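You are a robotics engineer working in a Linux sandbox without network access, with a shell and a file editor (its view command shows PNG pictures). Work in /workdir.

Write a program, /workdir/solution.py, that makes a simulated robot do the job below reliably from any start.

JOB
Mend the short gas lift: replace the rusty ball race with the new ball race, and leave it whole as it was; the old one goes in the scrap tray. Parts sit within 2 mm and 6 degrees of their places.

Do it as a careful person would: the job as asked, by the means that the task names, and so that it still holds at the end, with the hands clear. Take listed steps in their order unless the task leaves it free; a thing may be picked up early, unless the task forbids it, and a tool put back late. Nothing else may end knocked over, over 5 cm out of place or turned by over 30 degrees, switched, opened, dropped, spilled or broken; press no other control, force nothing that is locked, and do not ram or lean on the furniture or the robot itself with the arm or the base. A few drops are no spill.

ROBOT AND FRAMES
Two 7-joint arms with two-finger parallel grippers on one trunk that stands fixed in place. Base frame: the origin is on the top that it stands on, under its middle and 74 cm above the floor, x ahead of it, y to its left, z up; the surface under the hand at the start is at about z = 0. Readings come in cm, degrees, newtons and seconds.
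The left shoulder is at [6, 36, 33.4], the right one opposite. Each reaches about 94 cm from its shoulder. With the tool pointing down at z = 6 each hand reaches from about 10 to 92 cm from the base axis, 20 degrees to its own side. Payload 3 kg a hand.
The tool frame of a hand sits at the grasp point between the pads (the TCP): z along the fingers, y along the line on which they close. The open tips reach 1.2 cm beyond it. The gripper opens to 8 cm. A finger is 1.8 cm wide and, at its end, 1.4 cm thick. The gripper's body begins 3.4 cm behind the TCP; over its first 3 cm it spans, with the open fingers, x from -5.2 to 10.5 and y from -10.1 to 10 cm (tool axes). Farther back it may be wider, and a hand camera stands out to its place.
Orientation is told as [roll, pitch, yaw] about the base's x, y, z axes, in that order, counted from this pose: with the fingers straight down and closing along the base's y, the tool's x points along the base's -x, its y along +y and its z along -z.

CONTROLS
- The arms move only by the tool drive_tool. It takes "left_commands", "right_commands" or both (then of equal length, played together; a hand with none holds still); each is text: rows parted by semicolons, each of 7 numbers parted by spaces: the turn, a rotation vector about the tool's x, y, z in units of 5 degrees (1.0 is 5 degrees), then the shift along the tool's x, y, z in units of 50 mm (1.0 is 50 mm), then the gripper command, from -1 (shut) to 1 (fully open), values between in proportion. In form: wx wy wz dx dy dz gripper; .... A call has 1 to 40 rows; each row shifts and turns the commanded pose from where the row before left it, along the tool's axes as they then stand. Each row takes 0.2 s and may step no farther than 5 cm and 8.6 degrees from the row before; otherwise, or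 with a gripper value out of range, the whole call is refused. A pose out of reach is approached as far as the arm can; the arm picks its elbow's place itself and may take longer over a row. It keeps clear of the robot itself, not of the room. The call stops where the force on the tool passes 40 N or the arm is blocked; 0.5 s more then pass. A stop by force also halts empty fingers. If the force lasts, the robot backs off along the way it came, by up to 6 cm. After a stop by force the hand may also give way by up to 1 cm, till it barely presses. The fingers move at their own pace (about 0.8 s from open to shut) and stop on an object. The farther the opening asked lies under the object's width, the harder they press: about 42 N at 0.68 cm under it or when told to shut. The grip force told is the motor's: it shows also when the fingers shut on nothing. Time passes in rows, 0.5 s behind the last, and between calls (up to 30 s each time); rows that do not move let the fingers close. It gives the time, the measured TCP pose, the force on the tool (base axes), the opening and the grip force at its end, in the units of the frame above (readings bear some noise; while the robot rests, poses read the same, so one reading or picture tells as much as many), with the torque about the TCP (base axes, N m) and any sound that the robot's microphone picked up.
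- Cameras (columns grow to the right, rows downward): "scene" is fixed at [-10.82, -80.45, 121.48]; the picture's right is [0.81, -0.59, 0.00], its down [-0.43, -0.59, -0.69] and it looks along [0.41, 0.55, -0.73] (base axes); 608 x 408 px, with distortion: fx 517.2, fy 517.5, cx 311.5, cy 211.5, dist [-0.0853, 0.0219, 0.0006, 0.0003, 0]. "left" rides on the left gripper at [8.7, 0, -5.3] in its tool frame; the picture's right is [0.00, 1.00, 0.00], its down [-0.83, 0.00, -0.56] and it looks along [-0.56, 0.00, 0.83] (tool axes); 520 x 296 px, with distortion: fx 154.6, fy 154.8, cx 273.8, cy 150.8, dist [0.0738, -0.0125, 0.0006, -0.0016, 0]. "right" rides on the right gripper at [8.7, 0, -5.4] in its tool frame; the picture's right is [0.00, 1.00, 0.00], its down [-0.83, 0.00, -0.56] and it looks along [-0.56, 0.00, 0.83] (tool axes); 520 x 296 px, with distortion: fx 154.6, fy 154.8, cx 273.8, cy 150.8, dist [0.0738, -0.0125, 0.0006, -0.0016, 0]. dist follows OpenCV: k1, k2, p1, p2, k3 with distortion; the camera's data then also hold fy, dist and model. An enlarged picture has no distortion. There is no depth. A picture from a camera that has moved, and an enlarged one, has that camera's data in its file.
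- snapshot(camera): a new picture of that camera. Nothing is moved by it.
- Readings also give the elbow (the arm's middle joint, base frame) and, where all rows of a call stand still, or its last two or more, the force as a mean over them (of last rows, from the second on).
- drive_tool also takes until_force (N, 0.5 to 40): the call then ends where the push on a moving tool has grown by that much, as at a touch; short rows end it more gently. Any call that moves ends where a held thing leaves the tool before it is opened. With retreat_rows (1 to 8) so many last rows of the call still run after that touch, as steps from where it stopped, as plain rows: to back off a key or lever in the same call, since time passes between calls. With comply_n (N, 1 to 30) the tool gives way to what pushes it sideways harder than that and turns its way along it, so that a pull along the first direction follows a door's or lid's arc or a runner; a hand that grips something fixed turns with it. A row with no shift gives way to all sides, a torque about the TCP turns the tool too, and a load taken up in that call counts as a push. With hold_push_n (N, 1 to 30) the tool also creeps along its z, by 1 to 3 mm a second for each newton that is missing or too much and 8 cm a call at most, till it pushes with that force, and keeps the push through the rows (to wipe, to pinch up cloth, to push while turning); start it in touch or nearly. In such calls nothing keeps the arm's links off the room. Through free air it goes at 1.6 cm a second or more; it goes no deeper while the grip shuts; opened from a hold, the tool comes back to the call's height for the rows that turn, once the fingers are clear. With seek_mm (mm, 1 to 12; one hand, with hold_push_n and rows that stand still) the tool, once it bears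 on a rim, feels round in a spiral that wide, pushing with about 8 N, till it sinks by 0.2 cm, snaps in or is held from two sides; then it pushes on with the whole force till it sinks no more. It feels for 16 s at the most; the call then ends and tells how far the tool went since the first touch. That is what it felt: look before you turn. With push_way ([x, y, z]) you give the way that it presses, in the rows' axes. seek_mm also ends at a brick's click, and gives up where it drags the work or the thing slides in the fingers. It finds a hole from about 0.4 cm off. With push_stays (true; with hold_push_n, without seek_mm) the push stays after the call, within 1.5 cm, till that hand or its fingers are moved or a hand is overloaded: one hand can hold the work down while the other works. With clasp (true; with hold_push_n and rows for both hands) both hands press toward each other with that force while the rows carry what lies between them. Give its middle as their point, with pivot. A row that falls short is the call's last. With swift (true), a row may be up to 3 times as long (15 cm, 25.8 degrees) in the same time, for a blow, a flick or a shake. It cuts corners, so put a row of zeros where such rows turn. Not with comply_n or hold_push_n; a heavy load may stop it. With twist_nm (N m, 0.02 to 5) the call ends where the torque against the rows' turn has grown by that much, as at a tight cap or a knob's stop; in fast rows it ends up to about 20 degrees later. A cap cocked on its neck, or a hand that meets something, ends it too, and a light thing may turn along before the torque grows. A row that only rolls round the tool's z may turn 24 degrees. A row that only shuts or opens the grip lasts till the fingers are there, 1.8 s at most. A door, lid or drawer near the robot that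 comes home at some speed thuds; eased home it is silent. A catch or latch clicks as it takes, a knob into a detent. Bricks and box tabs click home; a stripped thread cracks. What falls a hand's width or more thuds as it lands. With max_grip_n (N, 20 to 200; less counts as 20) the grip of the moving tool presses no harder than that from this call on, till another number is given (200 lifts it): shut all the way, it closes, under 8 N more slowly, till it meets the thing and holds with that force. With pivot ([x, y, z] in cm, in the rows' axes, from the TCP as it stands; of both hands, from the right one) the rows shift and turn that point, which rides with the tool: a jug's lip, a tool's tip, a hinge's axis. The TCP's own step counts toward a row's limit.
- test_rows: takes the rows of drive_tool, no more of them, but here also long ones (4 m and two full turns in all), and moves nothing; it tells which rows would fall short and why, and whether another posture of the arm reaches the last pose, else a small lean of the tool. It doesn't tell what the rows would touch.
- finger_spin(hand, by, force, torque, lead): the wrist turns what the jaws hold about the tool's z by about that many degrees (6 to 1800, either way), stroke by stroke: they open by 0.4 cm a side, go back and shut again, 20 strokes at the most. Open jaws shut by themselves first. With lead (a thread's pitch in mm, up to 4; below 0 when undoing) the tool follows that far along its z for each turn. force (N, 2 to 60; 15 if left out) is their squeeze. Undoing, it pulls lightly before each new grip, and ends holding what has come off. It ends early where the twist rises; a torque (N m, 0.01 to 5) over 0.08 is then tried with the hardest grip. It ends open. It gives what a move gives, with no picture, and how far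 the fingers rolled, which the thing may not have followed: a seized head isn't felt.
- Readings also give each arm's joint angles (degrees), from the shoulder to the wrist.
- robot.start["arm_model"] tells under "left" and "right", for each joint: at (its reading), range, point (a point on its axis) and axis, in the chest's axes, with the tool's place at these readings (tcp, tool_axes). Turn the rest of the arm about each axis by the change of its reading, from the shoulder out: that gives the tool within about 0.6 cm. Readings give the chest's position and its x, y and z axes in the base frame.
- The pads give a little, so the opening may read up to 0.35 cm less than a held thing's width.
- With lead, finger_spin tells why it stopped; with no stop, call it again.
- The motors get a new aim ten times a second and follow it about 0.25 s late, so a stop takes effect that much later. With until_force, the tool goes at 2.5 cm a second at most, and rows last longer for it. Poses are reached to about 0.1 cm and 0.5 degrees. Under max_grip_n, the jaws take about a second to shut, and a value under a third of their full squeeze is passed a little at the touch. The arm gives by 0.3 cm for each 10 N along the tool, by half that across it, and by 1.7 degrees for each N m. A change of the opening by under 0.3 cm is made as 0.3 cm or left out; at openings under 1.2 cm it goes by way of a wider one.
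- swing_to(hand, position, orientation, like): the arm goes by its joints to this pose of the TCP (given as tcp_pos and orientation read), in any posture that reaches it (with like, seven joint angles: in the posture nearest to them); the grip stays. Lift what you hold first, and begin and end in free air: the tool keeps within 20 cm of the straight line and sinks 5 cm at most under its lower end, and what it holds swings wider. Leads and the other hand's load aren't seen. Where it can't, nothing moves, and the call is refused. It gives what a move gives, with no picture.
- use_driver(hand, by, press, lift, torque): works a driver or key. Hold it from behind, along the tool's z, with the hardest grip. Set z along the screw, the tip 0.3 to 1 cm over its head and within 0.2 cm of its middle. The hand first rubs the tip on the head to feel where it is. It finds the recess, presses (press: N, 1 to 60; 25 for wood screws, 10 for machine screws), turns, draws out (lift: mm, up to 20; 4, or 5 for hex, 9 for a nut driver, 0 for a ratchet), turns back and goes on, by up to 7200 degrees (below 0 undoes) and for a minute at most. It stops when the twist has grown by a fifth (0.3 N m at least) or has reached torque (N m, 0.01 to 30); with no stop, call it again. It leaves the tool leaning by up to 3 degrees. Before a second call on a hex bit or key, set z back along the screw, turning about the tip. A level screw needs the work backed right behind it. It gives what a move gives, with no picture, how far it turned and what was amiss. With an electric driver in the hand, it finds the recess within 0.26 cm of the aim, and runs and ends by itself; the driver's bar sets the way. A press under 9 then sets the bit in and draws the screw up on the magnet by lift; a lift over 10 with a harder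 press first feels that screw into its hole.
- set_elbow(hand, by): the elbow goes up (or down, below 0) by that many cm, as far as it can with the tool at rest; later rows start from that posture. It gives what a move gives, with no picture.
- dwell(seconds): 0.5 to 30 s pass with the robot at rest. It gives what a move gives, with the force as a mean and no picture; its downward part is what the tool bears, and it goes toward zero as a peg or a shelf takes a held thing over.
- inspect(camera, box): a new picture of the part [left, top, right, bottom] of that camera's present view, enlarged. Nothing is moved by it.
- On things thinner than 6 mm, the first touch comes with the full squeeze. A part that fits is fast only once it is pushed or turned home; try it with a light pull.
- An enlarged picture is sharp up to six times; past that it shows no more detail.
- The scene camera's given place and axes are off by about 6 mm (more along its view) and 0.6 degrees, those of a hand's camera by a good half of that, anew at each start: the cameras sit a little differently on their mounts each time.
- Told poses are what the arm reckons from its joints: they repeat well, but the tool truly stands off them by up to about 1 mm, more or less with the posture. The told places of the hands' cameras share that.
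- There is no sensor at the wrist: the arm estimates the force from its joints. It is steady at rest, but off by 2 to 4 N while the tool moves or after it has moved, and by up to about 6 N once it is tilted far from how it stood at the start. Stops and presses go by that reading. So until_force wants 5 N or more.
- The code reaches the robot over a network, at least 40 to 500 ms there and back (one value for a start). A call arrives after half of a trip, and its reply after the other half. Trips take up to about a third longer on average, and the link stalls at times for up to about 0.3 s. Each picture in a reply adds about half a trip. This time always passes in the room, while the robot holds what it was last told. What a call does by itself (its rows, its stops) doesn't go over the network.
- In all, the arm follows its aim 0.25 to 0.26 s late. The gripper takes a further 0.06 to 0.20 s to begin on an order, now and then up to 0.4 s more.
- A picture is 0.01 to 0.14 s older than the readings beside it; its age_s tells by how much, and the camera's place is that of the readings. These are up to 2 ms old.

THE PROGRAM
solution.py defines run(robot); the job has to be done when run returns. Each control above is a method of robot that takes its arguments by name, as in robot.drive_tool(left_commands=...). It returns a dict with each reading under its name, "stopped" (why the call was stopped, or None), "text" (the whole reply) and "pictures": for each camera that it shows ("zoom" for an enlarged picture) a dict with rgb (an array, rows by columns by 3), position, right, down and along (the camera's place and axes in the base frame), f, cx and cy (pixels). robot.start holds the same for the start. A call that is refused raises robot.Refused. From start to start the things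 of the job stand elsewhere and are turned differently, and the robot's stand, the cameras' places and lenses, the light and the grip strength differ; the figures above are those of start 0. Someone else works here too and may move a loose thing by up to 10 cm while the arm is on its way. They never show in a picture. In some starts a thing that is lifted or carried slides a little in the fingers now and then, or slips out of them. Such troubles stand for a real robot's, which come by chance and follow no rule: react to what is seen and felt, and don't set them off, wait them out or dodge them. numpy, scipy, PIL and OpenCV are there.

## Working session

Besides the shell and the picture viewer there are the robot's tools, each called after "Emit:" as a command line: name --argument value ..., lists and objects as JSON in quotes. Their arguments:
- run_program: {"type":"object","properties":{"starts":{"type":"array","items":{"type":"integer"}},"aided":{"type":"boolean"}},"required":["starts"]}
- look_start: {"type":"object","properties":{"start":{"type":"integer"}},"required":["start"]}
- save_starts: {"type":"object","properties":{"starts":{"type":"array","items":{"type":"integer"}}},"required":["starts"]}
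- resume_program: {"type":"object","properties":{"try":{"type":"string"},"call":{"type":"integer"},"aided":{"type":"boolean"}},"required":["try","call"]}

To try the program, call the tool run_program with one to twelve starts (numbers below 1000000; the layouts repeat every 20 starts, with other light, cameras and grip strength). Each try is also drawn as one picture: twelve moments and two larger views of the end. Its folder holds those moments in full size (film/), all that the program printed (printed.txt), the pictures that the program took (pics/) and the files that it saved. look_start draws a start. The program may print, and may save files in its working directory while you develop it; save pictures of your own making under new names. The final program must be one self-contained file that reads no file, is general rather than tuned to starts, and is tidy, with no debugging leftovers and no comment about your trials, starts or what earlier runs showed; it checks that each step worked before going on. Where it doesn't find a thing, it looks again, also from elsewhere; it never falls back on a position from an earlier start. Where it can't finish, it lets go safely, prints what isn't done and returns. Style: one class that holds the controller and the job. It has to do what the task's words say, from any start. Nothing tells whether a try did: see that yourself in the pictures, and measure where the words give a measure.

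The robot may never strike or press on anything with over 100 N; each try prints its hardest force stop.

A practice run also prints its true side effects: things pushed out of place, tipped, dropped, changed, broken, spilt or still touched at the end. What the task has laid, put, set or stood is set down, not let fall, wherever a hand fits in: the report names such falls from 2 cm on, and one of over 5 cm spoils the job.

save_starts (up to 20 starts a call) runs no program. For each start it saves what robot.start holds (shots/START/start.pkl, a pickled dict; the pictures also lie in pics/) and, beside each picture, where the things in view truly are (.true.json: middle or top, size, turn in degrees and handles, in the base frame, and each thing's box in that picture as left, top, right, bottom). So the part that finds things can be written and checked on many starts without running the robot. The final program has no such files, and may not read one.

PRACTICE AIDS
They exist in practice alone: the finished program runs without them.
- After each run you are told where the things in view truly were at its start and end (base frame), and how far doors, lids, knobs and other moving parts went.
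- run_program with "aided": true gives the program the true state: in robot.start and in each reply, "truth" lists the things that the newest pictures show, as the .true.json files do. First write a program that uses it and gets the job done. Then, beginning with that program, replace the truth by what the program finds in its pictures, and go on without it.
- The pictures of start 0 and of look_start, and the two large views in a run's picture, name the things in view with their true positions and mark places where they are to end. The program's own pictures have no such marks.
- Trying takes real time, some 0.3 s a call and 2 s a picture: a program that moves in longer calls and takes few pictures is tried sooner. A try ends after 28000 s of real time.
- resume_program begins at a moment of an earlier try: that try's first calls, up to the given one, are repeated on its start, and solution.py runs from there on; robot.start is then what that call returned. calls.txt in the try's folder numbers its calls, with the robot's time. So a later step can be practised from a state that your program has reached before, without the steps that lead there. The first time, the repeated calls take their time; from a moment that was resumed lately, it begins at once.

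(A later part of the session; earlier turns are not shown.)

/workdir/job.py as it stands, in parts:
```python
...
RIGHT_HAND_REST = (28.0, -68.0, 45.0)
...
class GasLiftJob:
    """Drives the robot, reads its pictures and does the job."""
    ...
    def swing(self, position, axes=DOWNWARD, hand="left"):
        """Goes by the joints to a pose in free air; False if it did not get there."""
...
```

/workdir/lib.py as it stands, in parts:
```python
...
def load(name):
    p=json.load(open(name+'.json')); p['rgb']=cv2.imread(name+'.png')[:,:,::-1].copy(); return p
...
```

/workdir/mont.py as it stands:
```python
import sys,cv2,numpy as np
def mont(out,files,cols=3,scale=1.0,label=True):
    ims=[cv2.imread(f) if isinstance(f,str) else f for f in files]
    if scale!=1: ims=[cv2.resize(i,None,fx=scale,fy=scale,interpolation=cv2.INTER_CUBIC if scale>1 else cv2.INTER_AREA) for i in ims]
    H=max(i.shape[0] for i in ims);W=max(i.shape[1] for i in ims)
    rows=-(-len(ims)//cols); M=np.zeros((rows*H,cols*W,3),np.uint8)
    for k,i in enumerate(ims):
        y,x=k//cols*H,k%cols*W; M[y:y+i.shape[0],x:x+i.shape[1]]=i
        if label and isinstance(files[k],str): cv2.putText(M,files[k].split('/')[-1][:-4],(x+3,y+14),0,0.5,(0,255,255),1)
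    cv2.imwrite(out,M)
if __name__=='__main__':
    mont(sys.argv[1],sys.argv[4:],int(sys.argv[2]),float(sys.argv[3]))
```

```bash
cd /workdir && grep -v '^$' runs/027_start2/printed.txt | cut -c1-220 | sed -n 1,200p
```

```text
t=1.6 #1 swing [48.45, 2.44, 51.06] [0.0, 0.0, 0.0] F [-0.4, -0.1, 0.2] w 8.0  
t=3.3 #2 swing [25.98, -7.96, 43.93] [0.0, -0.1, 0.1] F [-0.8, 0.1, -1.2] w 8.0  
t=4.9 #3 drive [26.02, -7.96, 44.0] [0.0, 0.0, 0.1] F [-0.6, 0.3, -1.5] w 0.0  
t=6.6 #6 drive [26.02, -7.96, 43.99] [0.0, 0.0, 0.1] F [-0.9, 0.2, -1.5] w 8.0  
t=6.6   calibrated True 0.97 [0.07 0.11 1.04]
t=6.6   scan v005 retaining cap 0.56 [ 31.8 -21.9  22.2] [0. 0. 1.] 0.1s
t=6.6   fit v006 retaining cap [ 32.17 -22.07  21.8 ]  score 0.69 met 0.91 col 1.00 ERR [ 0.17 -0.07 -0.2 ] tilt 0
t=9.5 #11 swing [25.94, -28.03, 26.25] [0.1, 0.0, 0.1] F [-0.5, 1.7, -0.7] w 8.0  
t=9.5   scan v007 new ball race 0.53 [24.4 -8.4  0.9] [0. 0. 1.] 0.0s
t=9.5   fit v008 new ball race [24.11 -8.95  1.8 ]  score 0.68 met 0.90 col 0.89 ERR [ 0.11  0.05 -0.2 ] tilt 0
t=9.5   scan v009 scrap tray 0.02 [35.8 -8.3  3. ] [0.92 0.38 0.  ] 0.6s
t=12.0 #15 swing [44.02, -21.97, 26.26] [0.0, 0.0, 0.1] F [0.7, 0.8, -1.9] w 8.0  
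t=12.0   scan v010 scrap tray 0.14 [ 50.7 -26.    3.1] [1. 0. 0.] 1.2s
t=12.0   fit v011 scrap tray [ 50.62 -25.87   3.61] [ 1.     0.014 -0.007] score 0.14 met 0.45 col 0.50 ERR [ 15.62 -25.87   1.41] tilt 0
Done: find the lift, the new race and the tray.
t=15.1 #18 swing [32.14, -22.04, 26.28] [0.0, -0.2, 0.2] F [0.1, 1.7, -0.2] w 8.0  
t=15.1   fit v012 retaining cap [ 32.19 -21.98  21.94]  score 0.64 met 0.87 col 1.00 ERR [ 0.19  0.02 -0.06] tilt 0
t=16.5 #20 drive [32.15, -22.07, 26.29] [0.0, 0.0, 0.1] F [0.3, 1.7, -0.2] w 3.6  
t=17.3 #21 drive [32.2, -21.99, 26.29] [0.0, 0.0, 0.1] F [0.5, 1.4, 0.2] w 3.6  
t=19.4 #22 drive [32.21, -21.99, 22.57] [0.0, 0.0, 0.1] F [-0.6, 1.7, -0.5] w 3.6 {'until_force': 8} 
t=20.4 #23 drive [32.22, -21.97, 22.61] [0.0, 0.0, 0.2] F [-0.4, 2.9, 0.1] w 2.33  
t=22.6 #24 drive [32.16, -22.0, 24.78] [0.0, 0.0, 0.1] F [0.6, 1.2, -2.1] w 2.33   heard: pop
t=23.6 #25 drive [32.16, -21.98, 26.65] [0.0, 0.0, 0.1] F [0.0, 2.8, -1.7] w 2.33  
t=23.6   fit v013 end washer [ 32.11 -21.93  20.92]  score 0.52 met 0.88 col 0.89 ERR [ 0.11  0.07 -0.08] tilt 0
t=25.9 #28 swing [25.99, -1.94, 26.6] [0.0, 0.0, 0.1] F [-0.6, 0.1, -0.5] w 2.33  
t=29.3 #29 drive [25.99, -2.01, 4.74] [0.0, 0.0, 0.1] F [0.9, 0.2, -2.2] w 2.33  
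t=32.0 #30 drive [25.99, -2.04, 2.22] [0.0, 0.0, 0.1] F [1.2, 1.2, -1.5] w 2.33 {'until_force': 6} TOUCH
t=33.0 #31 drive [25.99, -2.04, 2.22] [0.0, 0.0, 0.1] F [1.1, 1.2, -1.7] w 3.42  
t=34.6 #32 drive [26.0, -2.03, 6.76] [0.0, 0.0, 0.1] F [0.4, 2.2, -1.6] w 3.42  
t=34.6   fit v015 retaining cap [25.94 -2.04  1.55]  score 0.77 met 0.89 col 1.00 ERR [ 0.14  0.06 -0.15] tilt 0
The retaining cap is off the rod and parked.
t=36.0 #34 drive [25.98, -2.02, 8.7] [0.0, 0.0, 0.1] F [-1.2, 2.3, -0.8] w 3.42  
t=37.8 #35 drive [25.99, -1.93, 26.46] [0.0, 0.0, 0.1] F [-0.6, 1.3, -1.3] w 3.42  
t=39.8 #36 swing [32.25, -22.0, 26.42] [0.1, 0.0, 0.1] F [0.7, 1.2, -1.5] w 3.42  
t=39.8   fit v016 end washer [ 32.1  -21.92  20.91]  score 0.54 met 0.86 col 0.86 ERR [ 0.1   0.08 -0.09] tilt 0
t=40.9 #38 drive [32.23, -21.98, 26.41] [0.0, 0.0, 0.1] F [0.8, 1.2, -1.5] w 4.03  
t=41.7 #39 drive [32.12, -21.92, 26.37] [0.0, 0.0, 0.1] F [0.9, 1.1, -1.6] w 4.03  
t=44.1 #40 drive [32.14, -21.94, 22.0] [0.0, 0.0, 0.1] F [0.9, 2.0, 0.1] w 4.03 {'until_force': 8} 
t=45.1 #41 drive [32.14, -21.94, 21.99] [0.0, 0.0, 0.1] F [0.9, 2.2, 0.2] w 2.65  
t=46.3 #42 drive [32.15, -21.93, 24.14] [0.0, 0.0, 0.1] F [-0.2, 0.7, -1.4] w 2.65  
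t=47.2 #43 drive [32.11, -21.94, 26.52] [0.0, 0.0, 0.1] F [-0.5, 1.1, -2.6] w 2.65  
t=47.2   fit v017 nylon washer [ 32.07 -21.93  20.61]  score 0.69 met 0.80 col 1.00 ERR [0.07 0.07 0.01] tilt 0
t=49.7 #46 swing [28.47, 2.01, 26.49] [0.1, -0.1, 0.1] F [0.4, 1.4, -1.0] w 2.65  
t=53.1 #47 drive [28.49, 1.98, 4.53] [0.1, -0.1, 0.1] F [-1.5, 0.5, -0.1] w 2.65  
t=55.9 #48 drive [28.54, 1.9, 2.13] [0.1, -0.1, 0.0] F [-0.7, 1.6, -0.7] w 2.67 {'until_force': 6} TOUCH
t=56.9 #49 drive [28.47, 1.99, 2.14] [0.1, -0.1, 0.0] F [-0.3, 1.3, -1.2] w 3.77  
t=58.4 #50 drive [28.43, 2.04, 6.63] [0.0, -0.1, 0.0] F [0.7, 2.2, -1.1] w 3.77  
t=58.4   fit v019 end washer [28.48  1.93  1.05]  score 0.42 met 0.94 col 0.69 ERR [ 0.08  0.03 -0.05] tilt 0
The end washer is off the rod and parked.
t=59.7 #52 drive [28.5, 2.0, 8.64] [0.1, -0.1, 0.0] F [-0.8, 2.2, -0.9] w 3.77  
t=61.5 #53 drive [28.49, 2.04, 26.45] [0.0, -0.1, 0.0] F [0.6, 1.2, -1.2] w 3.77  
t=63.6 #54 swing [32.17, -22.0, 26.36] [0.2, -0.1, 0.0] F [0.5, 2.1, -0.8] w 3.77  
t=63.6   fit v020 nylon washer [ 32.06 -21.92  20.63]  score 0.73 met 0.87 col 1.00 ERR [0.06 0.08 0.03] tilt 0
t=64.7 #56 drive [32.18, -21.97, 26.36] [0.1, -0.1, 0.0] F [0.6, 2.2, -0.6] w 4.58  
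t=65.5 #57 drive [32.08, -21.91, 26.44] [0.1, -0.1, 0.0] F [0.7, 1.6, -1.2] w 4.58  
t=68.1 #58 drive [32.09, -21.94, 21.7] [0.1, -0.1, 0.0] F [0.9, 0.2, -1.0] w 4.58 {'until_force': 8} 
t=69.6 #59 drive [32.08, -21.95, 21.72] [0.1, -0.1, 0.0] F [0.6, 0.6, -1.0] w 3.25  
t=70.8 #60 drive [32.03, -21.89, 23.86] [0.1, -0.1, 0.0] F [-0.7, 1.4, -0.8] w 3.25  
t=71.7 #61 drive [32.11, -21.94, 26.45] [0.1, -0.1, 0.0] F [0.2, 1.2, -1.2] w 3.25  
t=71.7   fit v021 outer tube [ 32.08 -21.92  15.46]  score 0.64 met 0.79 col 0.91 ERR [ 0.08 -0.02 -0.04] tilt 0
t=74.3 #64 swing [22.51, 1.52, 26.5] [0.0, 0.2, 0.0] F [-1.0, 0.5, -0.8] w 3.25  
t=77.7 #65 drive [22.49, 1.49, 4.47] [0.0, 0.2, 0.0] F [0.7, 0.3, -0.7] w 3.25  
t=80.3 #66 drive [22.53, 1.52, 2.15] [0.0, 0.1, 0.1] F [-0.2, 1.4, -2.1] w 3.02 {'until_force': 6} TOUCH
t=81.3 #67 drive [22.52, 1.52, 2.15] [0.0, 0.1, 0.1] F [0.0, 2.3, -2.3] w 4.42  
t=82.8 #68 drive [22.49, 1.53, 6.7] [0.0, 0.1, 0.1] F [0.1, 1.4, -2.0] w 4.42  
t=82.8   fit v023 nylon washer [23.83  1.57  1.04]  score 0.55 met 0.95 col 1.00 ERR [ 0.03  0.07 -0.06] tilt 0
The nylon washer is off the rod and parked.
t=84.3 #70 drive [22.48, 1.53, 8.67] [0.0, 0.1, 0.1] F [0.5, 1.6, -2.0] w 4.42  
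t=86.1 #71 drive [22.5, 1.56, 26.36] [0.0, 0.1, 0.1] F [1.1, 1.6, -0.9] w 4.42  
t=88.3 #72 swing [32.06, -21.91, 26.38] [0.0, 0.3, 0.2] F [-0.1, 1.5, -3.0] w 4.42  
t=88.3   fit v024 outer tube [ 32.06 -21.92  15.46]  score 0.64 met 0.79 col 0.91 ERR [ 0.06 -0.02 -0.04] tilt 0
t=89.5 #74 drive [32.08, -21.94, 26.4] [0.0, 0.2, 0.2] F [-0.2, 1.3, -3.0] w 6.22  
t=90.2 #75 drive [32.07, -21.94, 26.4] [0.0, 0.2, 0.2] F [-0.2, 1.6, -2.9] w 6.22  
t=93.6 #76 drive [32.11, -21.94, 19.55] [0.0, 0.2, 0.2] F [1.5, 1.3, -0.9] w 6.22 {'until_force': 8} 
t=95.1 #77 drive [32.1, -21.94, 19.54] [-0.1, 0.2, 0.2] F [1.6, 1.6, -0.8] w 4.78  
t=96.3 #78 drive [32.07, -21.92, 21.7] [-0.1, 0.2, 0.2] F [-0.5, 1.0, -3.8] w 4.78  
t=98.1 #79 drive [32.09, -21.95, 21.68] [0.1, 0.1, 0.2] F [0.8, 0.3, -3.4] w 4.78  
t=100.8 #80 drive [32.08, -21.92, 37.91] [0.3, 0.1, 0.2] F [-1.4, 2.1, -4.1] w 4.8  
t=100.8   fit v025 upper thrust washer [ 32.12 -21.99  19.91]  score 0.65 met 0.71 col 1.00 ERR [ 0.12  0.01 -0.09] tilt 0
t=102.2 #83 swing [32.09, -21.96, 34.35] [0.2, 0.0, 0.2] F [1.1, 1.7, -3.2] w 4.8  
t=102.2   nofit v027 upper thrust washer score 0.20 met 0.30
t=102.2   fit v027 lower thrust washer [ 32.04 -21.91  19.3 ]  score 0.21 met 0.49 col 0.50 ERR [ 0.04 -0.01  0.1 ] tilt 0
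t=103.8 #86 swing [25.94, -28.03, 34.38] [0.3, 0.1, 0.2] F [-0.1, 1.7, -2.9] w 4.8  
t=103.8   scan v029 outer tube 0.19 [ 37.8 -30.9   5.8] [0. 0. 1.] 1.1s
t=103.8   nofit v030 outer tube score 0.25 met 0.27
t=108.2 #89 swing [44.05, -21.95, 34.29] [-0.1, 0.0, 0.0] F [-1.3, 1.6, -3.2] w 4.8  
t=108.2   scan v031 outer tube 0.22 [ 57.4 -21.1   3.3] [-0.5   0.87  0.  ] 1.6s
t=108.2   nofit v032 outer tube score 0.30 met 0.25
t=113.8 #92 swing [26.0, -7.94, 34.35] [-0.1, 0.0, -0.1] F [0.4, 1.3, -2.7] w 4.8  
t=113.8   scan v033 outer tube 0.19 [ 37.9 -11.1   5.8] [0. 0. 1.] 1.3s
t=113.8   nofit v034 outer tube score 0.27 met 0.26
t=118.3 #95 swing [16.97, -17.98, 34.32] [-0.1, 0.0, -0.1] F [1.4, 2.9, -3.7] w 4.8  
t=118.3   scan v035 outer tube 0.22 [ 30.4 -17.1   3.3] [-0.5   0.87  0.  ] 1.2s
t=118.3   nofit v036 outer tube score 0.25 met 0.28
t=123.8 #98 swing [43.93, -2.07, 34.37] [-0.1, 0.0, -0.1] F [-0.9, 2.8, -3.2] w 4.8  
t=123.8   scan v037 outer tube 0.25 [54.  -1.3  3.3] [0.5  0.87 0.  ] 2.2s
t=123.8   nofit v038 outer tube score 0.26 met 0.18
t=130.4 #101 swing [17.04, -0.02, 34.36] [0.1, 0.1, 0.0] F [-0.8, 0.7, -2.7] w 4.8  
t=130.4   scan v039 outer tube 0.3 [29.1 -2.5  3.3] [-0.94  0.34  0.  ] 1.2s
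t=130.4   nofit v040 outer tube score 0.26 met 0.27
t=135.1 #104 swing [28.03, 11.98, 34.33] [0.0, 0.0, 0.0] F [-0.3, 1.1, -3.8] w 4.8  
t=135.1   scan v041 outer tube 0.23 [41.6 13.1  3.3] [-0.5   0.87  0.  ] 1.6s
t=135.1   nofit v042 outer tube score 0.30 met 0.18
t=140.9 #107 swing [43.94, 15.91, 34.39] [0.1, 0.0, 0.0] F [0.0, 2.2, -3.0] w 4.8  
t=140.9   scan v043 outer tube 0.23 [57.4 16.9  3.3] [-0.5   0.87  0.  ] 3.1s
t=140.9   nofit v044 outer tube score 0.27 met 0.34
t=148.3 #110 swing [41.94, 31.96, 34.3] [0.0, 0.0, 0.0] F [1.2, 1.0, -1.8] w 4.8  
t=148.3   scan v045 outer tube 0.23 [55.4 32.9  3.3] [-0.5   0.87  0.  ] 3.5s
t=148.3   nofit v046 outer tube score 0.27 met 0.32
t=155.4 #113 swing [56.0, 27.99, 34.27] [0.0, 0.0, 0.0] F [-0.3, 2.2, -3.7] w 4.8  
t=155.4   scan v047 outer tube 0.25 [69.  39.   3.3] [0. 1. 0.] 3.9s
t=155.4   nofit v048 outer tube score 0.40 met 0.36
t=163.3 #116 swing [32.02, -21.94, 34.33] [0.0, 0.0, 0.0] F [0.2, 2.5, -2.5] w 4.8  
t=163.3   fit v049 upper thrust washer [ 31.95 -21.92  19.58]  score 0.18 met 0.48 col 0.50 ERR [-0.05 -0.02  0.38] tilt 0
t=164.2 #118 drive [32.09, -21.95, 34.28] [0.1, 0.0, 0.0] F [0.3, 2.6, -2.6] w 4.8  
t=165.0 #119 drive [32.09, -21.94, 34.28] [0.1, 0.0, 0.0] F [0.3, 2.5, -2.5] w 4.8  
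t=171.0 #120 drive [32.08, -21.93, 21.07] [0.1, 0.0, 0.0] F [-0.5, 2.9, -2.0] w 4.8 {'until_force': 8} 
t=171.8 #121 drive [32.08, -21.93, 21.08] [0.1, 0.0, 0.0] F [-0.5, 2.9, -2.0] w 4.8  
t=172.5 #122 drive [32.08, -21.93, 21.08] [0.1, 0.0, 0.0] F [-0.4, 3.0, -1.9] w 4.8  
t=173.9 #124 drive [32.04, -21.92, 23.07] [0.0, 0.0, 0.0] F [1.2, 1.2, -2.7] w 4.8  
t=175.4 #125 drive [32.09, -21.92, 34.27] [0.1, 0.0, 0.0] F [-0.7, 3.0, -2.6] w 4.8  
t=176.6 #126 swing [22.96, -24.05, 34.31] [0.1, 0.0, 0.0] F [0.6, 1.3, -2.1] w 4.8  
t=177.4 #127 drive [23.02, -24.05, 33.78] [0.0, 0.0, 0.0] F [0.9, 1.8, -1.8] w 4.8  
t=180.4 #128 drive [23.02, -24.04, 33.78] [0.1, 0.0, 0.0] F [0.5, 1.9, -1.8] w 4.8 {'until_force': 6} 
t=181.6 #129 drive [23.04, -24.0, 35.78] [0.1, 0.0, 0.0] F [-0.7, 2.4, -3.8] w 4.8  
t=183.7 #130 drive [23.02, -23.98, 59.23] [0.1, 0.0, 0.0] F [-0.2, 3.7, -2.7] w 4.8  
t=186.0 #131 swing [32.1, -21.88, 34.3] [0.0, 0.0, 0.0] F [-1.2, 2.3, -2.9] w 4.8  
t=186.0   nofit v051 upper thrust washer score 0.19 met 0.35
t=186.0   nofit v051 lower thrust washer score 0.20 met 0.32
t=186.0   fit v052 upper thrust washer [ 31.93 -21.93  19.63]  score 0.18 met 0.49 col 0.50 ERR [-0.07  0.07 -0.37] tilt 0
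t=187.2 #134 drive [32.09, -21.88, 34.29] [0.1, 0.0, 0.0] F [-1.1, 2.2, -2.7] w 4.8  
t=187.9 #135 drive [32.09, -21.88, 34.29] [0.1, 0.0, 0.0] F [-1.3, 2.1, -2.7] w 4.8  
t=193.9 #136 drive [32.11, -21.94, 21.03] [0.1, 0.0, 0.0] F [0.2, 1.3, -3.7] w 4.8 {'until_force': 8} 
t=194.7 #137 drive [32.11, -21.94, 21.05] [0.1, 0.0, 0.0] F [0.1, 1.5, -3.7] w 4.8  
t=195.5 #138 drive [32.1, -21.94, 21.04] [0.1, 0.0, 0.0] F [0.1, 1.6, -3.7] w 4.8  
t=196.8 #140 drive [32.07, -21.92, 23.1] [0.0, 0.0, 0.0] F [0.0, 2.0, -3.4] w 4.8  
t=198.2 #141 drive [32.08, -21.86, 34.36] [0.1, 0.0, 0.0] F [-0.5, 2.5, -3.9] w 4.8  
t=198.2   nofit v054 upper thrust washer score 0.20 met 0.36
t=198.2   nofit v054 lower thrust washer score 0.20 met 0.36
t=198.2   fit v055 upper thrust washer [ 31.9  -21.91  19.69]  score 0.18 met 0.50 col 0.50 ERR [-0.1   0.09 -0.31] tilt 0
t=199.5 #144 drive [32.05, -21.91, 34.35] [0.1, 0.0, 0.0] F [-0.2, 2.3, -3.6] w 4.8  
t=200.3 #145 drive [32.05, -21.91, 34.35] [0.1, 0.0, 0.0] F [-0.3, 2.5, -3.6] w 4.8  
t=206.3 #146 drive [32.09, -21.92, 21.09] [0.1, 0.0, 0.0] F [-1.0, 1.4, -2.2] w 4.8 {'until_force': 8} 
t=207.1 #147 drive [32.09, -21.92, 21.1] [0.1, 0.0, 0.0] F [-0.9, 1.2, -2.0] w 4.8  
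t=207.8 #148 drive [32.08, -21.92, 21.1] [0.1, 0.0, 0.0] F [-1.2, 1.1, -2.2] w 4.8  
t=209.2 #150 drive [32.04, -21.89, 23.14] [0.1, 0.0, 0.0] F [0.4, 0.5, -2.9] w 4.8  
t=210.6 #151 drive [32.04, -21.89, 34.47] [0.1, 0.0, 0.0] F [-0.8, 2.4, -3.5] w 4.8  
t=212.3 #152 swing [23.09, -23.94, 34.28] [0.1, 0.0, 0.0] F [-0.9, 0.7, -2.7] w 4.8  
t=213.9 #153 drive [22.94, -24.01, 33.7] [0.1, 0.0, 0.0] F [-0.5, 2.1, -2.2] w 4.8  
t=216.9 #154 drive [22.92, -24.02, 33.63] [0.1, 0.0, 0.0] F [-0.7, 2.1, -1.8] w 4.8 {'until_force': 6} 
t=218.0 #155 drive [22.98, -24.05, 35.63] [0.1, 0.0, 0.0] F [-0.5, 1.4, -4.0] w 4.8  
t=220.2 #156 drive [23.02, -24.0, 59.01] [0.1, 0.0, 0.0] F [-0.2, 1.5, -3.3] w 4.8  
t=222.4 #157 swing [32.04, -21.95, 34.31] [0.0, 0.0, 0.0] F [-0.3, 1.3, -1.8] w 4.8  
t=222.4   fit v057 upper thrust washer [ 31.96 -21.93  19.62]  score 0.19 met 0.47 col 0.50 ERR [-0.04  0.07 -0.38] tilt 0
t=223.4 #159 drive [32.03, -21.96, 34.31] [0.1, 0.0, 0.0] F [-0.4, 1.3, -1.9] w 4.8  
t=224.2 #160 drive [32.03, -21.96, 34.31] [0.1, 0.0, 0.0] F [-0.4, 1.2, -1.7] w 4.8  
t=230.4 #161 drive [32.04, -21.96, 20.89] [0.0, 0.0, 0.0] F [0.9, 1.8, -2.5] w 4.8 {'until_force': 8} 
t=231.1 #162 drive [32.03, -21.96, 20.89] [0.1, 0.0, 0.0] F [0.9, 1.6, -2.5] w 4.8  
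t=231.9 #163 drive [32.03, -21.95, 20.89] [0.1, 0.0, 0.0] F [0.9, 1.8, -2.6] w 4.8  
t=233.3 #165 drive [32.0, -21.94, 22.87] [0.1, 0.0, 0.0] F [1.6, 2.9, -5.1] w 4.8  
t=234.7 #166 drive [32.0, -21.88, 34.28] [0.1, 0.1, 0.0] F [0.6, 0.9, -3.2] w 4.8  
t=235.7 #167 swing [23.0, -24.01, 34.21] [0.0, 0.0, 0.0] F [0.0, -0.1, -3.3] w 4.8  
t=236.4 #168 drive [23.0, -24.0, 33.8] [0.1, 0.0, 0.0] F [0.1, 0.9, -2.2] w 4.8  
t=239.4 #169 drive [23.0, -24.0, 33.81] [0.1, 0.0, 0.0] F [0.0, 1.1, -2.6] w 4.8 {'until_force': 6} 
t=240.6 #170 drive [22.99, -23.97, 35.81] [0.1, 0.0, 0.0] F [0.7, 1.7, -2.9] w 4.8  
t=242.8 #171 drive [23.02, -23.98, 59.14] [0.1, 0.0, 0.0] F [0.0, 1.8, -2.9] w 4.8  
t=245.0 #172 swing [32.05, -21.92, 34.17] [0.0, 0.0, 0.0] F [0.0, 1.5, -3.0] w 4.8  
t=245.0   fit v059 upper thrust washer [ 31.96 -21.91  19.54]  score 0.18 met 0.47 col 0.50 ERR [-0.04 -0.01  0.34] tilt 0
t=246.0 #174 drive [32.05, -21.93, 34.17] [0.1, 0.0, 0.0] F [0.0, 1.6, -3.3] w 4.8  
t=246.8 #175 drive [32.05, -21.93, 34.17] [0.1, 0.0, 0.0] F [0.0, 1.6, -3.1] w 4.8  
t=252.9 #176 drive [32.0, -21.94, 20.54] [0.0, 0.0, 0.0] F [2.0, -0.9, -0.8] w 4.8 {'until_force': 8} 
t=253.7 #177 drive [32.0, -21.94, 20.54] [0.0, 0.0, 0.0] F [1.9, -0.7, -0.9] w 4.8  
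t=254.5 #178 drive [32.0, -21.94, 20.54] [0.0, 0.0, 0.0] F [2.0, -0.8, -0.8] w 4.8  
t=255.9 #180 drive [32.0, -21.92, 22.45] [0.0, 0.0, 0.0] F [-0.2, 1.9, -3.5] w 4.8  
t=257.3 #181 drive [31.95, -21.91, 33.94] [0.1, 0.1, 0.0] F [0.3, 2.2, -2.3] w 4.8  
t=258.3 #182 swing [23.0, -24.04, 34.04] [0.0, 0.0, 0.0] F [-0.4, 1.8, -3.1] w 4.8  
t=259.1 #183 drive [23.02, -24.03, 33.84] [0.1, 0.0, 0.0] F [-0.1, 1.6, -2.8] w 4.8  
t=262.0 #184 drive [23.02, -24.03, 33.79] [0.1, 0.0, 0.0] F [0.0, 1.4, -2.6] w 4.8 {'until_force': 6} 
t=263.2 #185 drive [23.0, -24.02, 35.78] [0.1, 0.0, 0.0] F [0.3, 2.2, -3.2] w 4.8  
t=265.5 #186 drive [23.07, -23.99, 59.22] [0.1, 0.0, 0.0] F [0.0, 1.9, -3.4] w 4.8  
t=267.8 #187 swing [31.96, -21.95, 34.02] [0.0, 0.0, 0.0] F [-1.0, 1.5, -2.6] w 4.8  
t=267.8   nofit v061 upper thrust washer score 0.16 met 0.32
t=267.8   nofit v061 lower thrust washer score 0.16 met 0.47
t=267.8   nofit v062 upper thrust washer score 0.14 met 0.34
t=267.8   nofit v062 lower thrust washer score 0.15 met 0.49
t=269.2 #190 swing [29.93, -19.95, 34.0] [0.1, 0.0, 0.0] F [0.2, 2.2, -3.8] w 4.8  
t=270.8 #193 swing [33.99, -23.93, 34.05] [0.1, 0.0, 0.0] F [-0.3, 2.0, -4.1] w 4.8  
t=270.8   fit v065 upper thrust washer [ 32.09 -21.96  19.95]  score 0.65 met 0.70 col 1.00 ERR [ 0.09  0.04 -0.05] tilt 0
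t=271.7 #195 drive [33.94, -23.92, 34.07] [0.1, 0.0, 0.0] F [-0.2, 2.1, -3.9] w 4.8  
t=273.1 #196 drive [31.99, -21.94, 34.05] [0.1, 0.0, 0.0] F [0.0, -0.2, -3.5] w 4.8  
t=279.1 #197 drive [32.0, -21.95, 20.57] [0.0, 0.0, 0.0] F [0.1, 1.5, -2.2] w 4.8 {'until_force': 8} 
t=279.8 #198 drive [32.0, -21.94, 20.58] [0.1, 0.0, 0.0] F [0.1, 1.4, -2.3] w 4.8  
t=280.6 #199 drive [32.0, -21.94, 20.58] [0.1, 0.0, 0.0] F [0.2, 1.4, -2.2] w 4.8  
t=282.0 #201 drive [31.99, -21.91, 22.57] [0.1, 0.0, 0.0] F [1.0, 0.8, -2.9] w 4.8  
t=283.4 #202 drive [31.98, -21.85, 34.14] [0.1, 0.0, 0.0] F [-0.5, 2.4, -4.7] w 4.8  
t=285.1 #203 swing [23.01, -23.99, 34.16] [0.1, 0.0, 0.0] F [0.0, 3.2, -3.4] w 4.8  
t=286.7 #204 drive [23.01, -23.95, 33.73] [0.0, 0.0, 0.0] F [0.2, 2.9, -4.0] w 4.8  
t=289.7 #205 drive [22.99, -23.95, 33.57] [0.1, 0.0, 0.0] F [0.6, 2.2, -3.5] w 4.8 {'until_force': 6} 
t=290.8 #206 drive [22.98, -23.98, 35.61] [0.1, 0.0, 0.0] F [1.1, 1.5, -2.6] w 4.8  
t=293.1 #207 drive [23.05, -24.03, 58.93] [0.1, 0.0, 0.0] F [-0.1, 2.2, -5.0] w 4.8  
```

```bash
cd /workdir && ls runs/027_start2 | head -150 | tr '\n' ' '; cat off.py | head -80
```

```text
calls.txt film film.png map014.png map018.png map022.png map026.png map028.png map050.png map053.png map056.png map058.png map060.png map066.png map068.png pics printed.txt solution.py v001.pkl v001.png v002.pkl v002.png v003.pkl v003.png v004.pkl v004.png v005.pkl v005.png v006.pkl v006.png v007.pkl v007.png v008.pkl v008.png v009.pkl v009.png v010.pkl v010.png v011.pkl v011.png v012.pkl v012.png v013.pkl v013.png v014.pkl v014.png v015.pkl v015.png v016.pkl v016.png v017.pkl v017.png v018.pkl v018.png v019.pkl v019.png v020.pkl v020.png v021.pkl v021.png v022.pkl v022.png v023.pkl v023.png v024.pkl v024.png v025.pkl v025.png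 v026.pkl v026.png v027.pkl v027.png v028.pkl v028.png v029.pkl v029.png v030.pkl v030.png v031.pkl v031.png v032.pkl v032.png v033.pkl v033.png v034.pkl v034.png v035.pkl v035.png v036.pkl v036.png v037.pkl v037.png v038.pkl v038.png v039.pkl v039.png v040.pkl v040.png v041.pkl v041.png v042.pkl v042.png v043.pkl v043.png v044.pkl v044.png v045.pkl v045.png v046.pkl v046.png v047.pkl v047.png v048.pkl v048.png v049.pkl v049.png v050.pkl v050.png v051.pkl v051.png v052.pkl v052.png v053.pkl v053.png v054.pkl v054.png v055.pkl v055.png v056.pkl v056.png v057.pkl v057.png v058.pkl v058.png v059.pkl v059.png v060.pkl v060.png v061.pkl v061.png v062.pkl v062.png v063.pkl v063.png v064.pkl v064.png v065.pkl v065.png v066.pkl v066.png """Offline harness: serves stored pictures to the job's perception."""
import glob,pickle,sys,time,numpy as np,cv2
import job as J
from lib import load
RUNS=sorted(glob.glob('runs/012_*')+glob.glob('runs/010_*'))
class Fake:
    Refused=RuntimeError
    def __init__(s,d): s.start=pickle.load(open('shots/%d/start.pkl'%(int(d.split('start')[1])%20),'rb')); s.queue=[]
    def state(s,p): return {'left_tcp_pos':p['tcp'],'left_orientation':p['ori'],'left_grip_width':p['w'],'stopped':None}
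    def drive_tool(s,**k): return s.state(s.queue[0])
    def inspect(s,**k):
        p=s.queue.pop(0); return dict(s.state(p),pictures={'zoom':p})
def pic(d,tag):
    f=glob.glob(d+'/*_%s.png'%tag)
    if not f: return None
    p=load(f[0][:-4])
    for k in ('position','right','down','along'): p[k]=np.array(p[k])
    return p
def make(d):
    r=Fake(d); j=J.GasLiftJob(r); r.queue=[pic(d,t) for t in ('fo1','fo2','fs')]; met=j.calibrate(); return j,met
def truth(p,name,near=None):
    c=sorted([t for t in p['truth'] if t['name']==name],key=lambda t:np.linalg.norm(np.array(t['centre'])-(p['tcp'] if near is None else near)))
    return c[0] if c else None
def draw(j,view,p,pts,scale=1.5):
    im=cv2.resize(p['rgb'][:,:,::-1].copy(),None,fx=scale,fy=scale,interpolation=cv2.INTER_CUBIC)
    for u in j.project(view,pts): cv2.circle(im,tuple(np.round((u+0.5)*scale-0.5).astype(int).tolist()),1,(0,255,0),-1)
    return im
if __name__=='__main__':
    M=pickle.load(open('mounts.pkl','rb')); out={}
    for d in RUNS:
        t=time.time(); j,met=make(d); p=pic(d,'fs'); v=j.develop(p); out[d]=(j.mount_turn,j.mount_shift)
        print(d,round(met,2),((v.eye-p['position'])@J.DOWNWARD).round(2),(M[d][:3]+[.26,0,-.19]).round(2),J.Rotation.from_matrix(j.mount_turn).as_rotvec(degrees=True).round(2),M[d][3:].round(2),'%.1fs'%(time.time()-t))
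    pickle.dump(out,open('mounts2.pkl','wb'))
```

```bash
cd /workdir && sed -n 78,86p runs/027_start2/calls.txt | cut -c1-250; sed -n 124,133p runs/027_start2/calls.txt | cut -c1-250; grep -n "test_rows" *.py | head; grep -n "22\b.*y0\|tube" a1.py | head -20
```

```text
78 96.3 s drive_tool
79 98.1 s drive_tool
80 100.8 s drive_tool
81 100.9 s inspect
82 101.1 s inspect
83 102.2 s swing_to
84 102.3 s inspect
85 102.5 s inspect
86 103.8 s swing_to
124 173.9 s drive_tool
125 175.4 s drive_tool
126 176.6 s swing_to
127 177.4 s drive_tool
128 180.4 s drive_tool
129 181.6 s drive_tool
130 183.7 s drive_tool
131 186.0 s swing_to
132 186.0 s inspect
133 186.3 s inspect
e3.py:13:            t=robot.test_rows(**{h+'_commands':rows_from(h,[([40,-30,35],Ry),(P+[30],Ry),(P+[15],Ry),(P+[2.5],Ry)])})
68:    L=np.array(s.T('outer tube')['centre']); y0=L[1]
74:    P={'cap':[46,y0+38],'end':[51,y0+38],'nyl':[56,y0+38],'thr':[41,y0+38],'tube':[50,y0+53],'tube2':[59,y0+53]}
82:        s.pick('outer tube',on(10.5),2.5,10,18.4,23.6,'tube'); s.pic('stack_under',on(20)); s.park('outer tube',P['tube'],0,2.5,'tube',7.9); above(L)
91:        tube=P['tube']
93:            above(tube); s.pick('outer tube',np.r_[tube,0],2.5,10,7.9,2,'tubeb'); s.mv(np.r_[P['tube2'],s.aim[2]]); s.z(7.9+TIP+0.8); s.z(7.9+TIP-0.6,step=0.3,until_force=5); s.gr(6.5); s.z(27+TIP)
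94:            P['thr']=tube; tube=P['tube2']
99:        above(tube); s.pick('outer tube',np.r_[tube,0],2.5,10,7.9,2,'tubec'); s.fit('outer tube',L,10.5,2.5,10,'tube',7.9)
```

```bash
cd /workdir && python3 mont.py v/m1.png 2 1.0 runs/027_start2/v026.png runs/027_start2/v009.png runs/027_start2/v010.png runs/027_start2/v011.png && python3 mont.py v/m2.png 3 1.5 runs/027_start2/map014.png runs/027_start2/map022.png runs/027_start2/map026.png
```

```text
(no output)
```

View /workdir/v/m1.png

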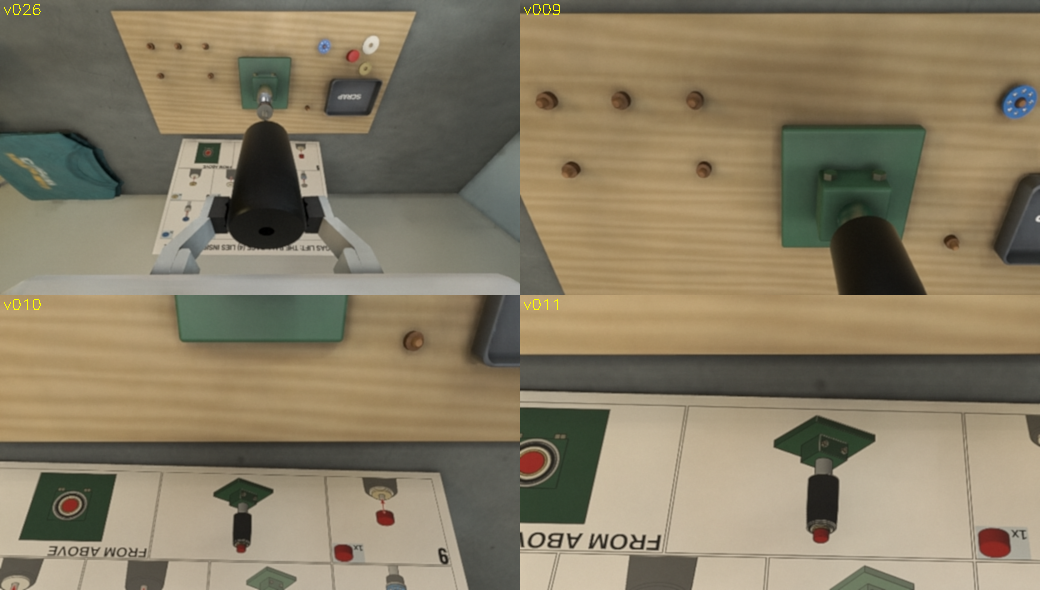

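View /workdir/v/m2.png

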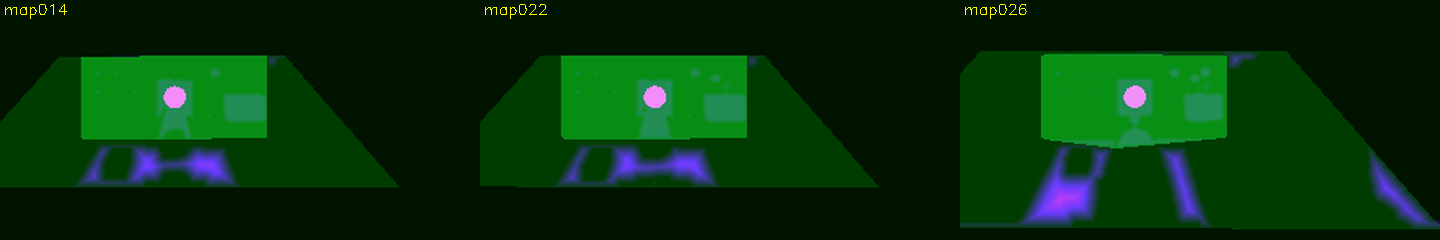

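```bash
cd /workdir && cat > p5.py <<'EOF'


def run(robot):
    j = GasLiftJob(robot)
    j.swing(RIGHT_HAND_REST, hand="right")
    j.swing(np.array([32., -22, 34]))
    shown = 0
    for yaw in (0, 60, -60):
      for z in (2.2, 10.0):
        print('yaw', yaw, 'z', z)
        for x in (14, 17, 20, 23, 26, 29, 44):
            line = ''
            for y in (-42, -36, -30, -26, -22, -18, -14, -8, 0, 8, 14, 20, 26, 36):
                if z == 10 and yaw: continue
                A = j.aim_axes
                d1 = (np.array([x, y, 34]) - j.aim) @ A
                rows = [np.r_[0, 0, 0, d1], np.r_[0, 0, -yaw, 0, 0, 0], np.r_[0, 0, 0, 0, 0, 34 - z]]
                txt = ';'.join(' '.join('%.4f' % v for v in (*(r / 5), 1)) for r in rows)
                t = robot.test_rows(left_commands=txt)['text']
                ok = 'short' not in t or 'none' in t.lower()[:60]
                if shown < 3 or (x, y, yaw) == (23, -26, 0) or (x, y, yaw) == (29, -14, 0): print(x, y, repr(t[:700])); shown += 1
                line += ' %3d%s' % (y, '.' if ok else 'X')
            if line: print('x=%d' % x, line)
    print('\n' * 2600)
EOF
cat job.py p5.py > solution.py
```

```text
(no output)
```

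Emit:
run_program --starts '[2]' --aided true

```text
start 2: the program ran to its end; ended at 35 s after 394 calls; force stops 0; side effects: none; picture: runs/028_start2/film.png
truly, at the start (base frame, cm): new ball race middle [24.0, -9.0, 2.0], turned -90.0 degrees; outer tube middle [32.0, -22.0, 15.5], turned -90.0 degrees; nylon washer middle [32.0, -22.0, 20.6], turned -90.0 degrees; end washer middle [32.0, -22.0, 21.0], turned -90.0 degrees; retaining cap middle [32.0, -22.0, 22.0], turned -90.0 degrees; lift scrap top [35.0, 0.0, 1.3], turned -90.0 degrees
truly, at the end (base frame, cm): new ball race middle [24.0, -9.0, 2.0], turned -90.0 degrees; outer tube middle [32.0, -22.0, 15.5], turned -90.0 degrees; nylon washer middle [32.0, -22.0, 20.6], turned -90.0 degrees; end washer middle [32.0, -22.0, 21.0], turned -90.0 degrees; retaining cap middle [32.0, -22.0, 22.0], turned -90.0 degrees; lift scrap top [35.0, 0.0, 1.3], turned -90.0 degrees; clamped gas spring middle [32.0, -22.0, 11.6], turned -90.0 degrees; gas lift kit board middle [32.0, -22.0, 1.3], turned -90.0 degrees; gas lift leaflet middle [58.2, -26.4, 13.3], turned -92.0 degrees; scrap tray middle [35.0, 0.0, 2.2], turned -90.0 degrees
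```

```bash
cd /workdir && grep -v '^$' runs/028_start2/printed.txt | cut -c1-700
```

```text
yaw 0 z 2.2
14 -42 'left hand would fall short: row 1, 2, 3 (row 1: the arm would meet the other arm; short by 13.7 cm and 0.0 degrees; no clear posture reaches the last pose from here)'
14 -36 'left hand would fall short: row 1, 2, 3 (row 1: the arm would meet the other arm; short by 12.3 cm and 0.0 degrees; no clear posture reaches the last pose from here)'
14 -30 'left hand would fall short: row 1, 2, 3 (row 1: the arm would meet the other arm; short by 10.5 cm and 0.0 degrees; no clear posture reaches the last pose from here)'
x=14  -42X -36X -30X -26X -22X -18X -14X  -8.   0X   8X  14X  20X  26X  36X
x=17  -42X -36X -30X -26X -22X -18. -14.  -8.   0.   8.  14X  20X  26X  36X
x=20  -42X -36X -30X -26X -22X -18. -14.  -8.   0.   8.  14.  20X  26X  36X
23 -26 'left hand would fall short: row 1, 2, 3 (row 1: the arm would meet the other arm; short by 0.6 cm and 0.0 degrees; another posture of the arm reaches the last pose)'
x=23  -42X -36X -30X -26X -22X -18. -14.  -8.   0.   8.  14.  20X  26X  36X
x=26  -42X -36X -30X -26. -22. -18. -14.  -8.   0.   8.  14.  20X  26X  36X
29 -14 'every row is in reach'
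x=29  -42X -36. -30. -26. -22. -18. -14.  -8.   0.   8.  14.  20.  26X  36X
x=44  -42X -36X -30. -26. -22. -18. -14.  -8.   0.   8.  14.  20.  26.  36.
yaw 0 z 10.0
x=14  -42X -36X -30X -26X -22X -18X -14X  -8.   0.   8.  14X  20X  26X  36X
x=17  -42X -36X -30X -26X -22X -18. -14.  -8.   0.   8.  14X  20X  26X  36X
x=20  -42X -36X -30X -26X -22X -18. -14.  -8.   0.   8.  14.  20X  26X  36X
23 -26 'left hand would fall short: row 1, 2, 3 (row 1: the arm would meet the other arm; short by 0.6 cm and 0.0 degrees; another posture of the arm reaches the last pose)'
x=23  -42X -36X -30X -26X -22X -18. -14.  -8.   0.   8.  14.  20X  26X  36X
x=26  -42X -36. -30. -26. -22. -18. -14.  -8.   0.   8.  14.  20X  26X  36X
29 -14 'every row is in reach'
x=29  -42X -36. -30. -26. -22. -18. -14.  -8.   0.   8.  14.  20.  26X  36X
x=44  -42X -36X -30. -26. -22. -18. -14.  -8.   0.   8.  14.  20.  26.  36.
yaw 60 z 2.2
x=14  -42X -36X -30X -26X -22X -18X -14X  -8X   0X   8X  14X  20X  26X  36X
x=17  -42X -36X -30X -26X -22X -18X -14X  -8.   0.   8.  14X  20X  26X  36X
x=20  -42X -36X -30X -26X -22X -18X -14.  -8.   0.   8.  14.  20X  26X  36X
x=23  -42X -36X -30X -26X -22X -18X -14.  -8.   0.   8.  14.  20X  26X  36X
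x=26  -42X -36X -30X -26X -22X -18. -14.  -8.   0.   8.  14.  20X  26X  36X
x=29  -42X -36X -30X -26X -22. -18. -14.  -8.   0.   8.  14.  20X  26X  36X
x=44  -42X -36X -30. -26. -22. -18. -14.  -8.   0.   8.  14.  20.  26.  36.
yaw 60 z 10.0
yaw -60 z 2.2
x=14  -42X -36X -30X -26X -22X -18X -14X  -8.   0.   8X  14X  20X  26X  36X
x=17  -42X -36X -30X -26X -22X -18X -14.  -8.   0.   8.  14X  20X  26X  36X
x=20  -42X -36X -30X -26X -22X -18X -14.  -8.   0.   8.  14.  20X  26X  36X
x=23  -42X -36X -30X -26X -22X -18. -14.  -8.   0.   8.  14.  20X  26X  36X
x=26  -42X -36. -30. -26. -22. -18. -14.  -8.   0.   8.  14.  20X  26X  36X
x=29  -42X -36. -30. -26. -22. -18. -14.  -8.   0.   8.  14.  20.  26X  36X
x=44  -42X -36X -30. -26. -22. -18. -14.  -8.   0.   8.  14.  20.  26.  36.
yaw -60 z 10.0
```

```bash
cd /workdir && ls shots/0 shots/0/pics; python3 - <<'EOF'
import cv2,glob,numpy as np
ims=[]
for s in range(20):
    f=glob.glob(f'shots/{s}/pics/*scene.png')[0]; im=cv2.imread(f); im=cv2.resize(im,(365,245),interpolation=cv2.INTER_AREA); cv2.putText(im,str(s),(3,15),0,0.5,(0,255,255),1); ims.append(im)
cv2.imwrite('v/m1.png',np.vstack([np.hstack(ims[i*4:i*4+4]) for i in range(5)]))
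EOF
```

```text
shots/0:
pics
start.pkl

shots/0/pics:
000_left.json
000_left.png
000_left.true.json
000_right.json
000_right.png
000_right.true.json
000_scene.json
000_scene.png
000_scene.true.json
```

View /workdir/v/m1.png

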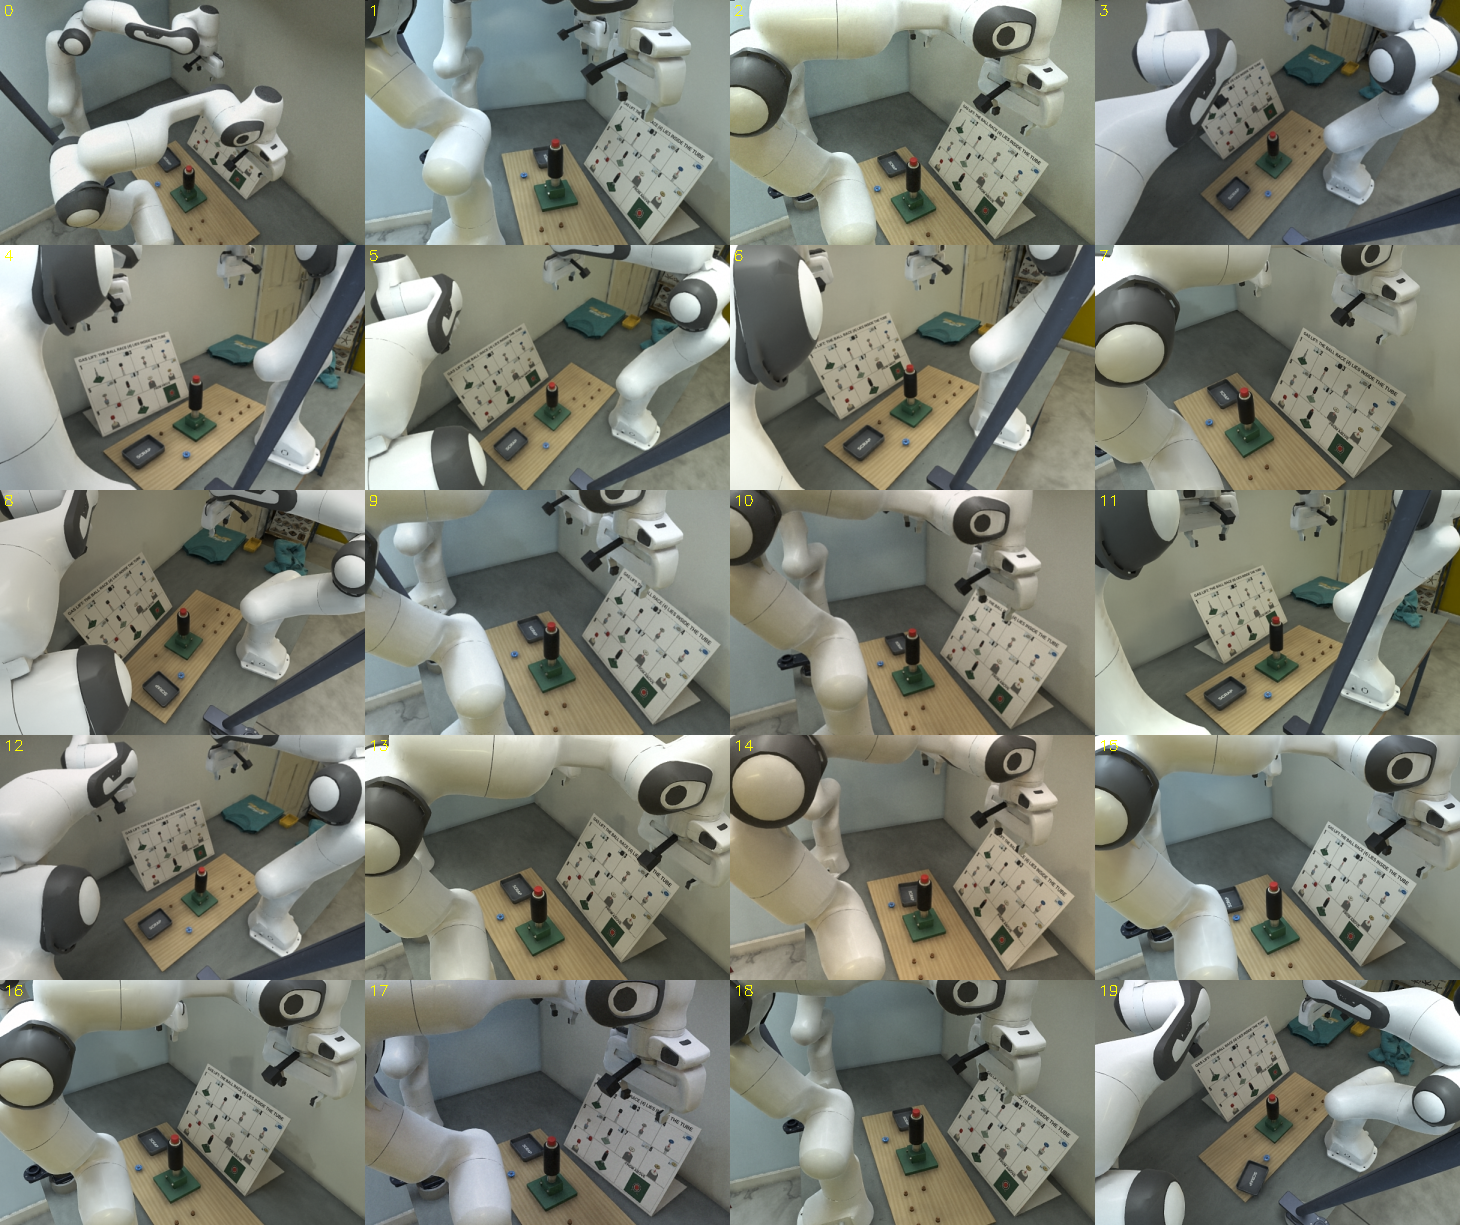

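```bash
cd /workdir && cp job.py job_v1.py && grep -l "left the tool" runs/*/printed.txt | head -20; grep -h "left the tool" runs/0[012]*/printed.txt | cut -c1-260 | head -12; python3 - <<'EOF'
import pickle
s=pickle.load(open('shots/2/start.pkl','rb')); print(list(s)); print(s['arm_model']['left']['point'][:2], s['arm_model']['right']['point'][:2], s['chest position'])
EOF
```

```text
runs/010_start1/printed.txt
runs/012_start12/printed.txt
runs/012_start6/printed.txt
runs/025_start1/printed.txt
t=235.3 swing [ 32.  -22.   36.1] [44.27, -8.08, 37.33] [0.3, 0.3, 0.0] F [-2.7, -2.0, 0.8] w 0.0 0.1 stopped (left hand): the held thing left the tool; the commanded pose is now the measured one heard: thud
t=86.0 swing [50.  31.  36.1] [49.97, 31.11, 36.16] [-0.1, -0.2, -0.1] F [-1.0, -0.1, 1.6] w 0.0 31.7 stopped (left hand): the held thing left the tool; the commanded pose is now the measured one heard: thud
t=190.0 move [59.  31.  11.1] [59.01, 30.98, 11.06] [0.1, 0.0, -0.2] F [-2.2, 2.1, -0.9] w 0.85 0.1 stopped in row 4 (left hand): the held thing left the tool; the commanded pose is now the measured one
stopped (left hand): the held thing left the tool; the commanded pose is now the measured one
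['stopped', 'text', 'time', 'left_tcp_pos', 'left_orientation', 'left_wrist_force', 'left_moment', 'left_grip_width', 'left_grip_force', 'left_joint angles', 'left_elbow', 'right_tcp_pos', 'right_orientation', 'right_wrist_force', 'right_moment', 'right_grip_width', 'right_grip_force', 'right_joint angles', 'right_elbow', 'chest position', 'chest axes', 'pictures', 'arm_model']
[[6.0, 36.0, 0.0], [6.0, 36.0, 0.0]] [[6.0, -36.0, 0.0], [6.0, -36.0, 0.0]] [0.02, 0.01, 33.41]
```

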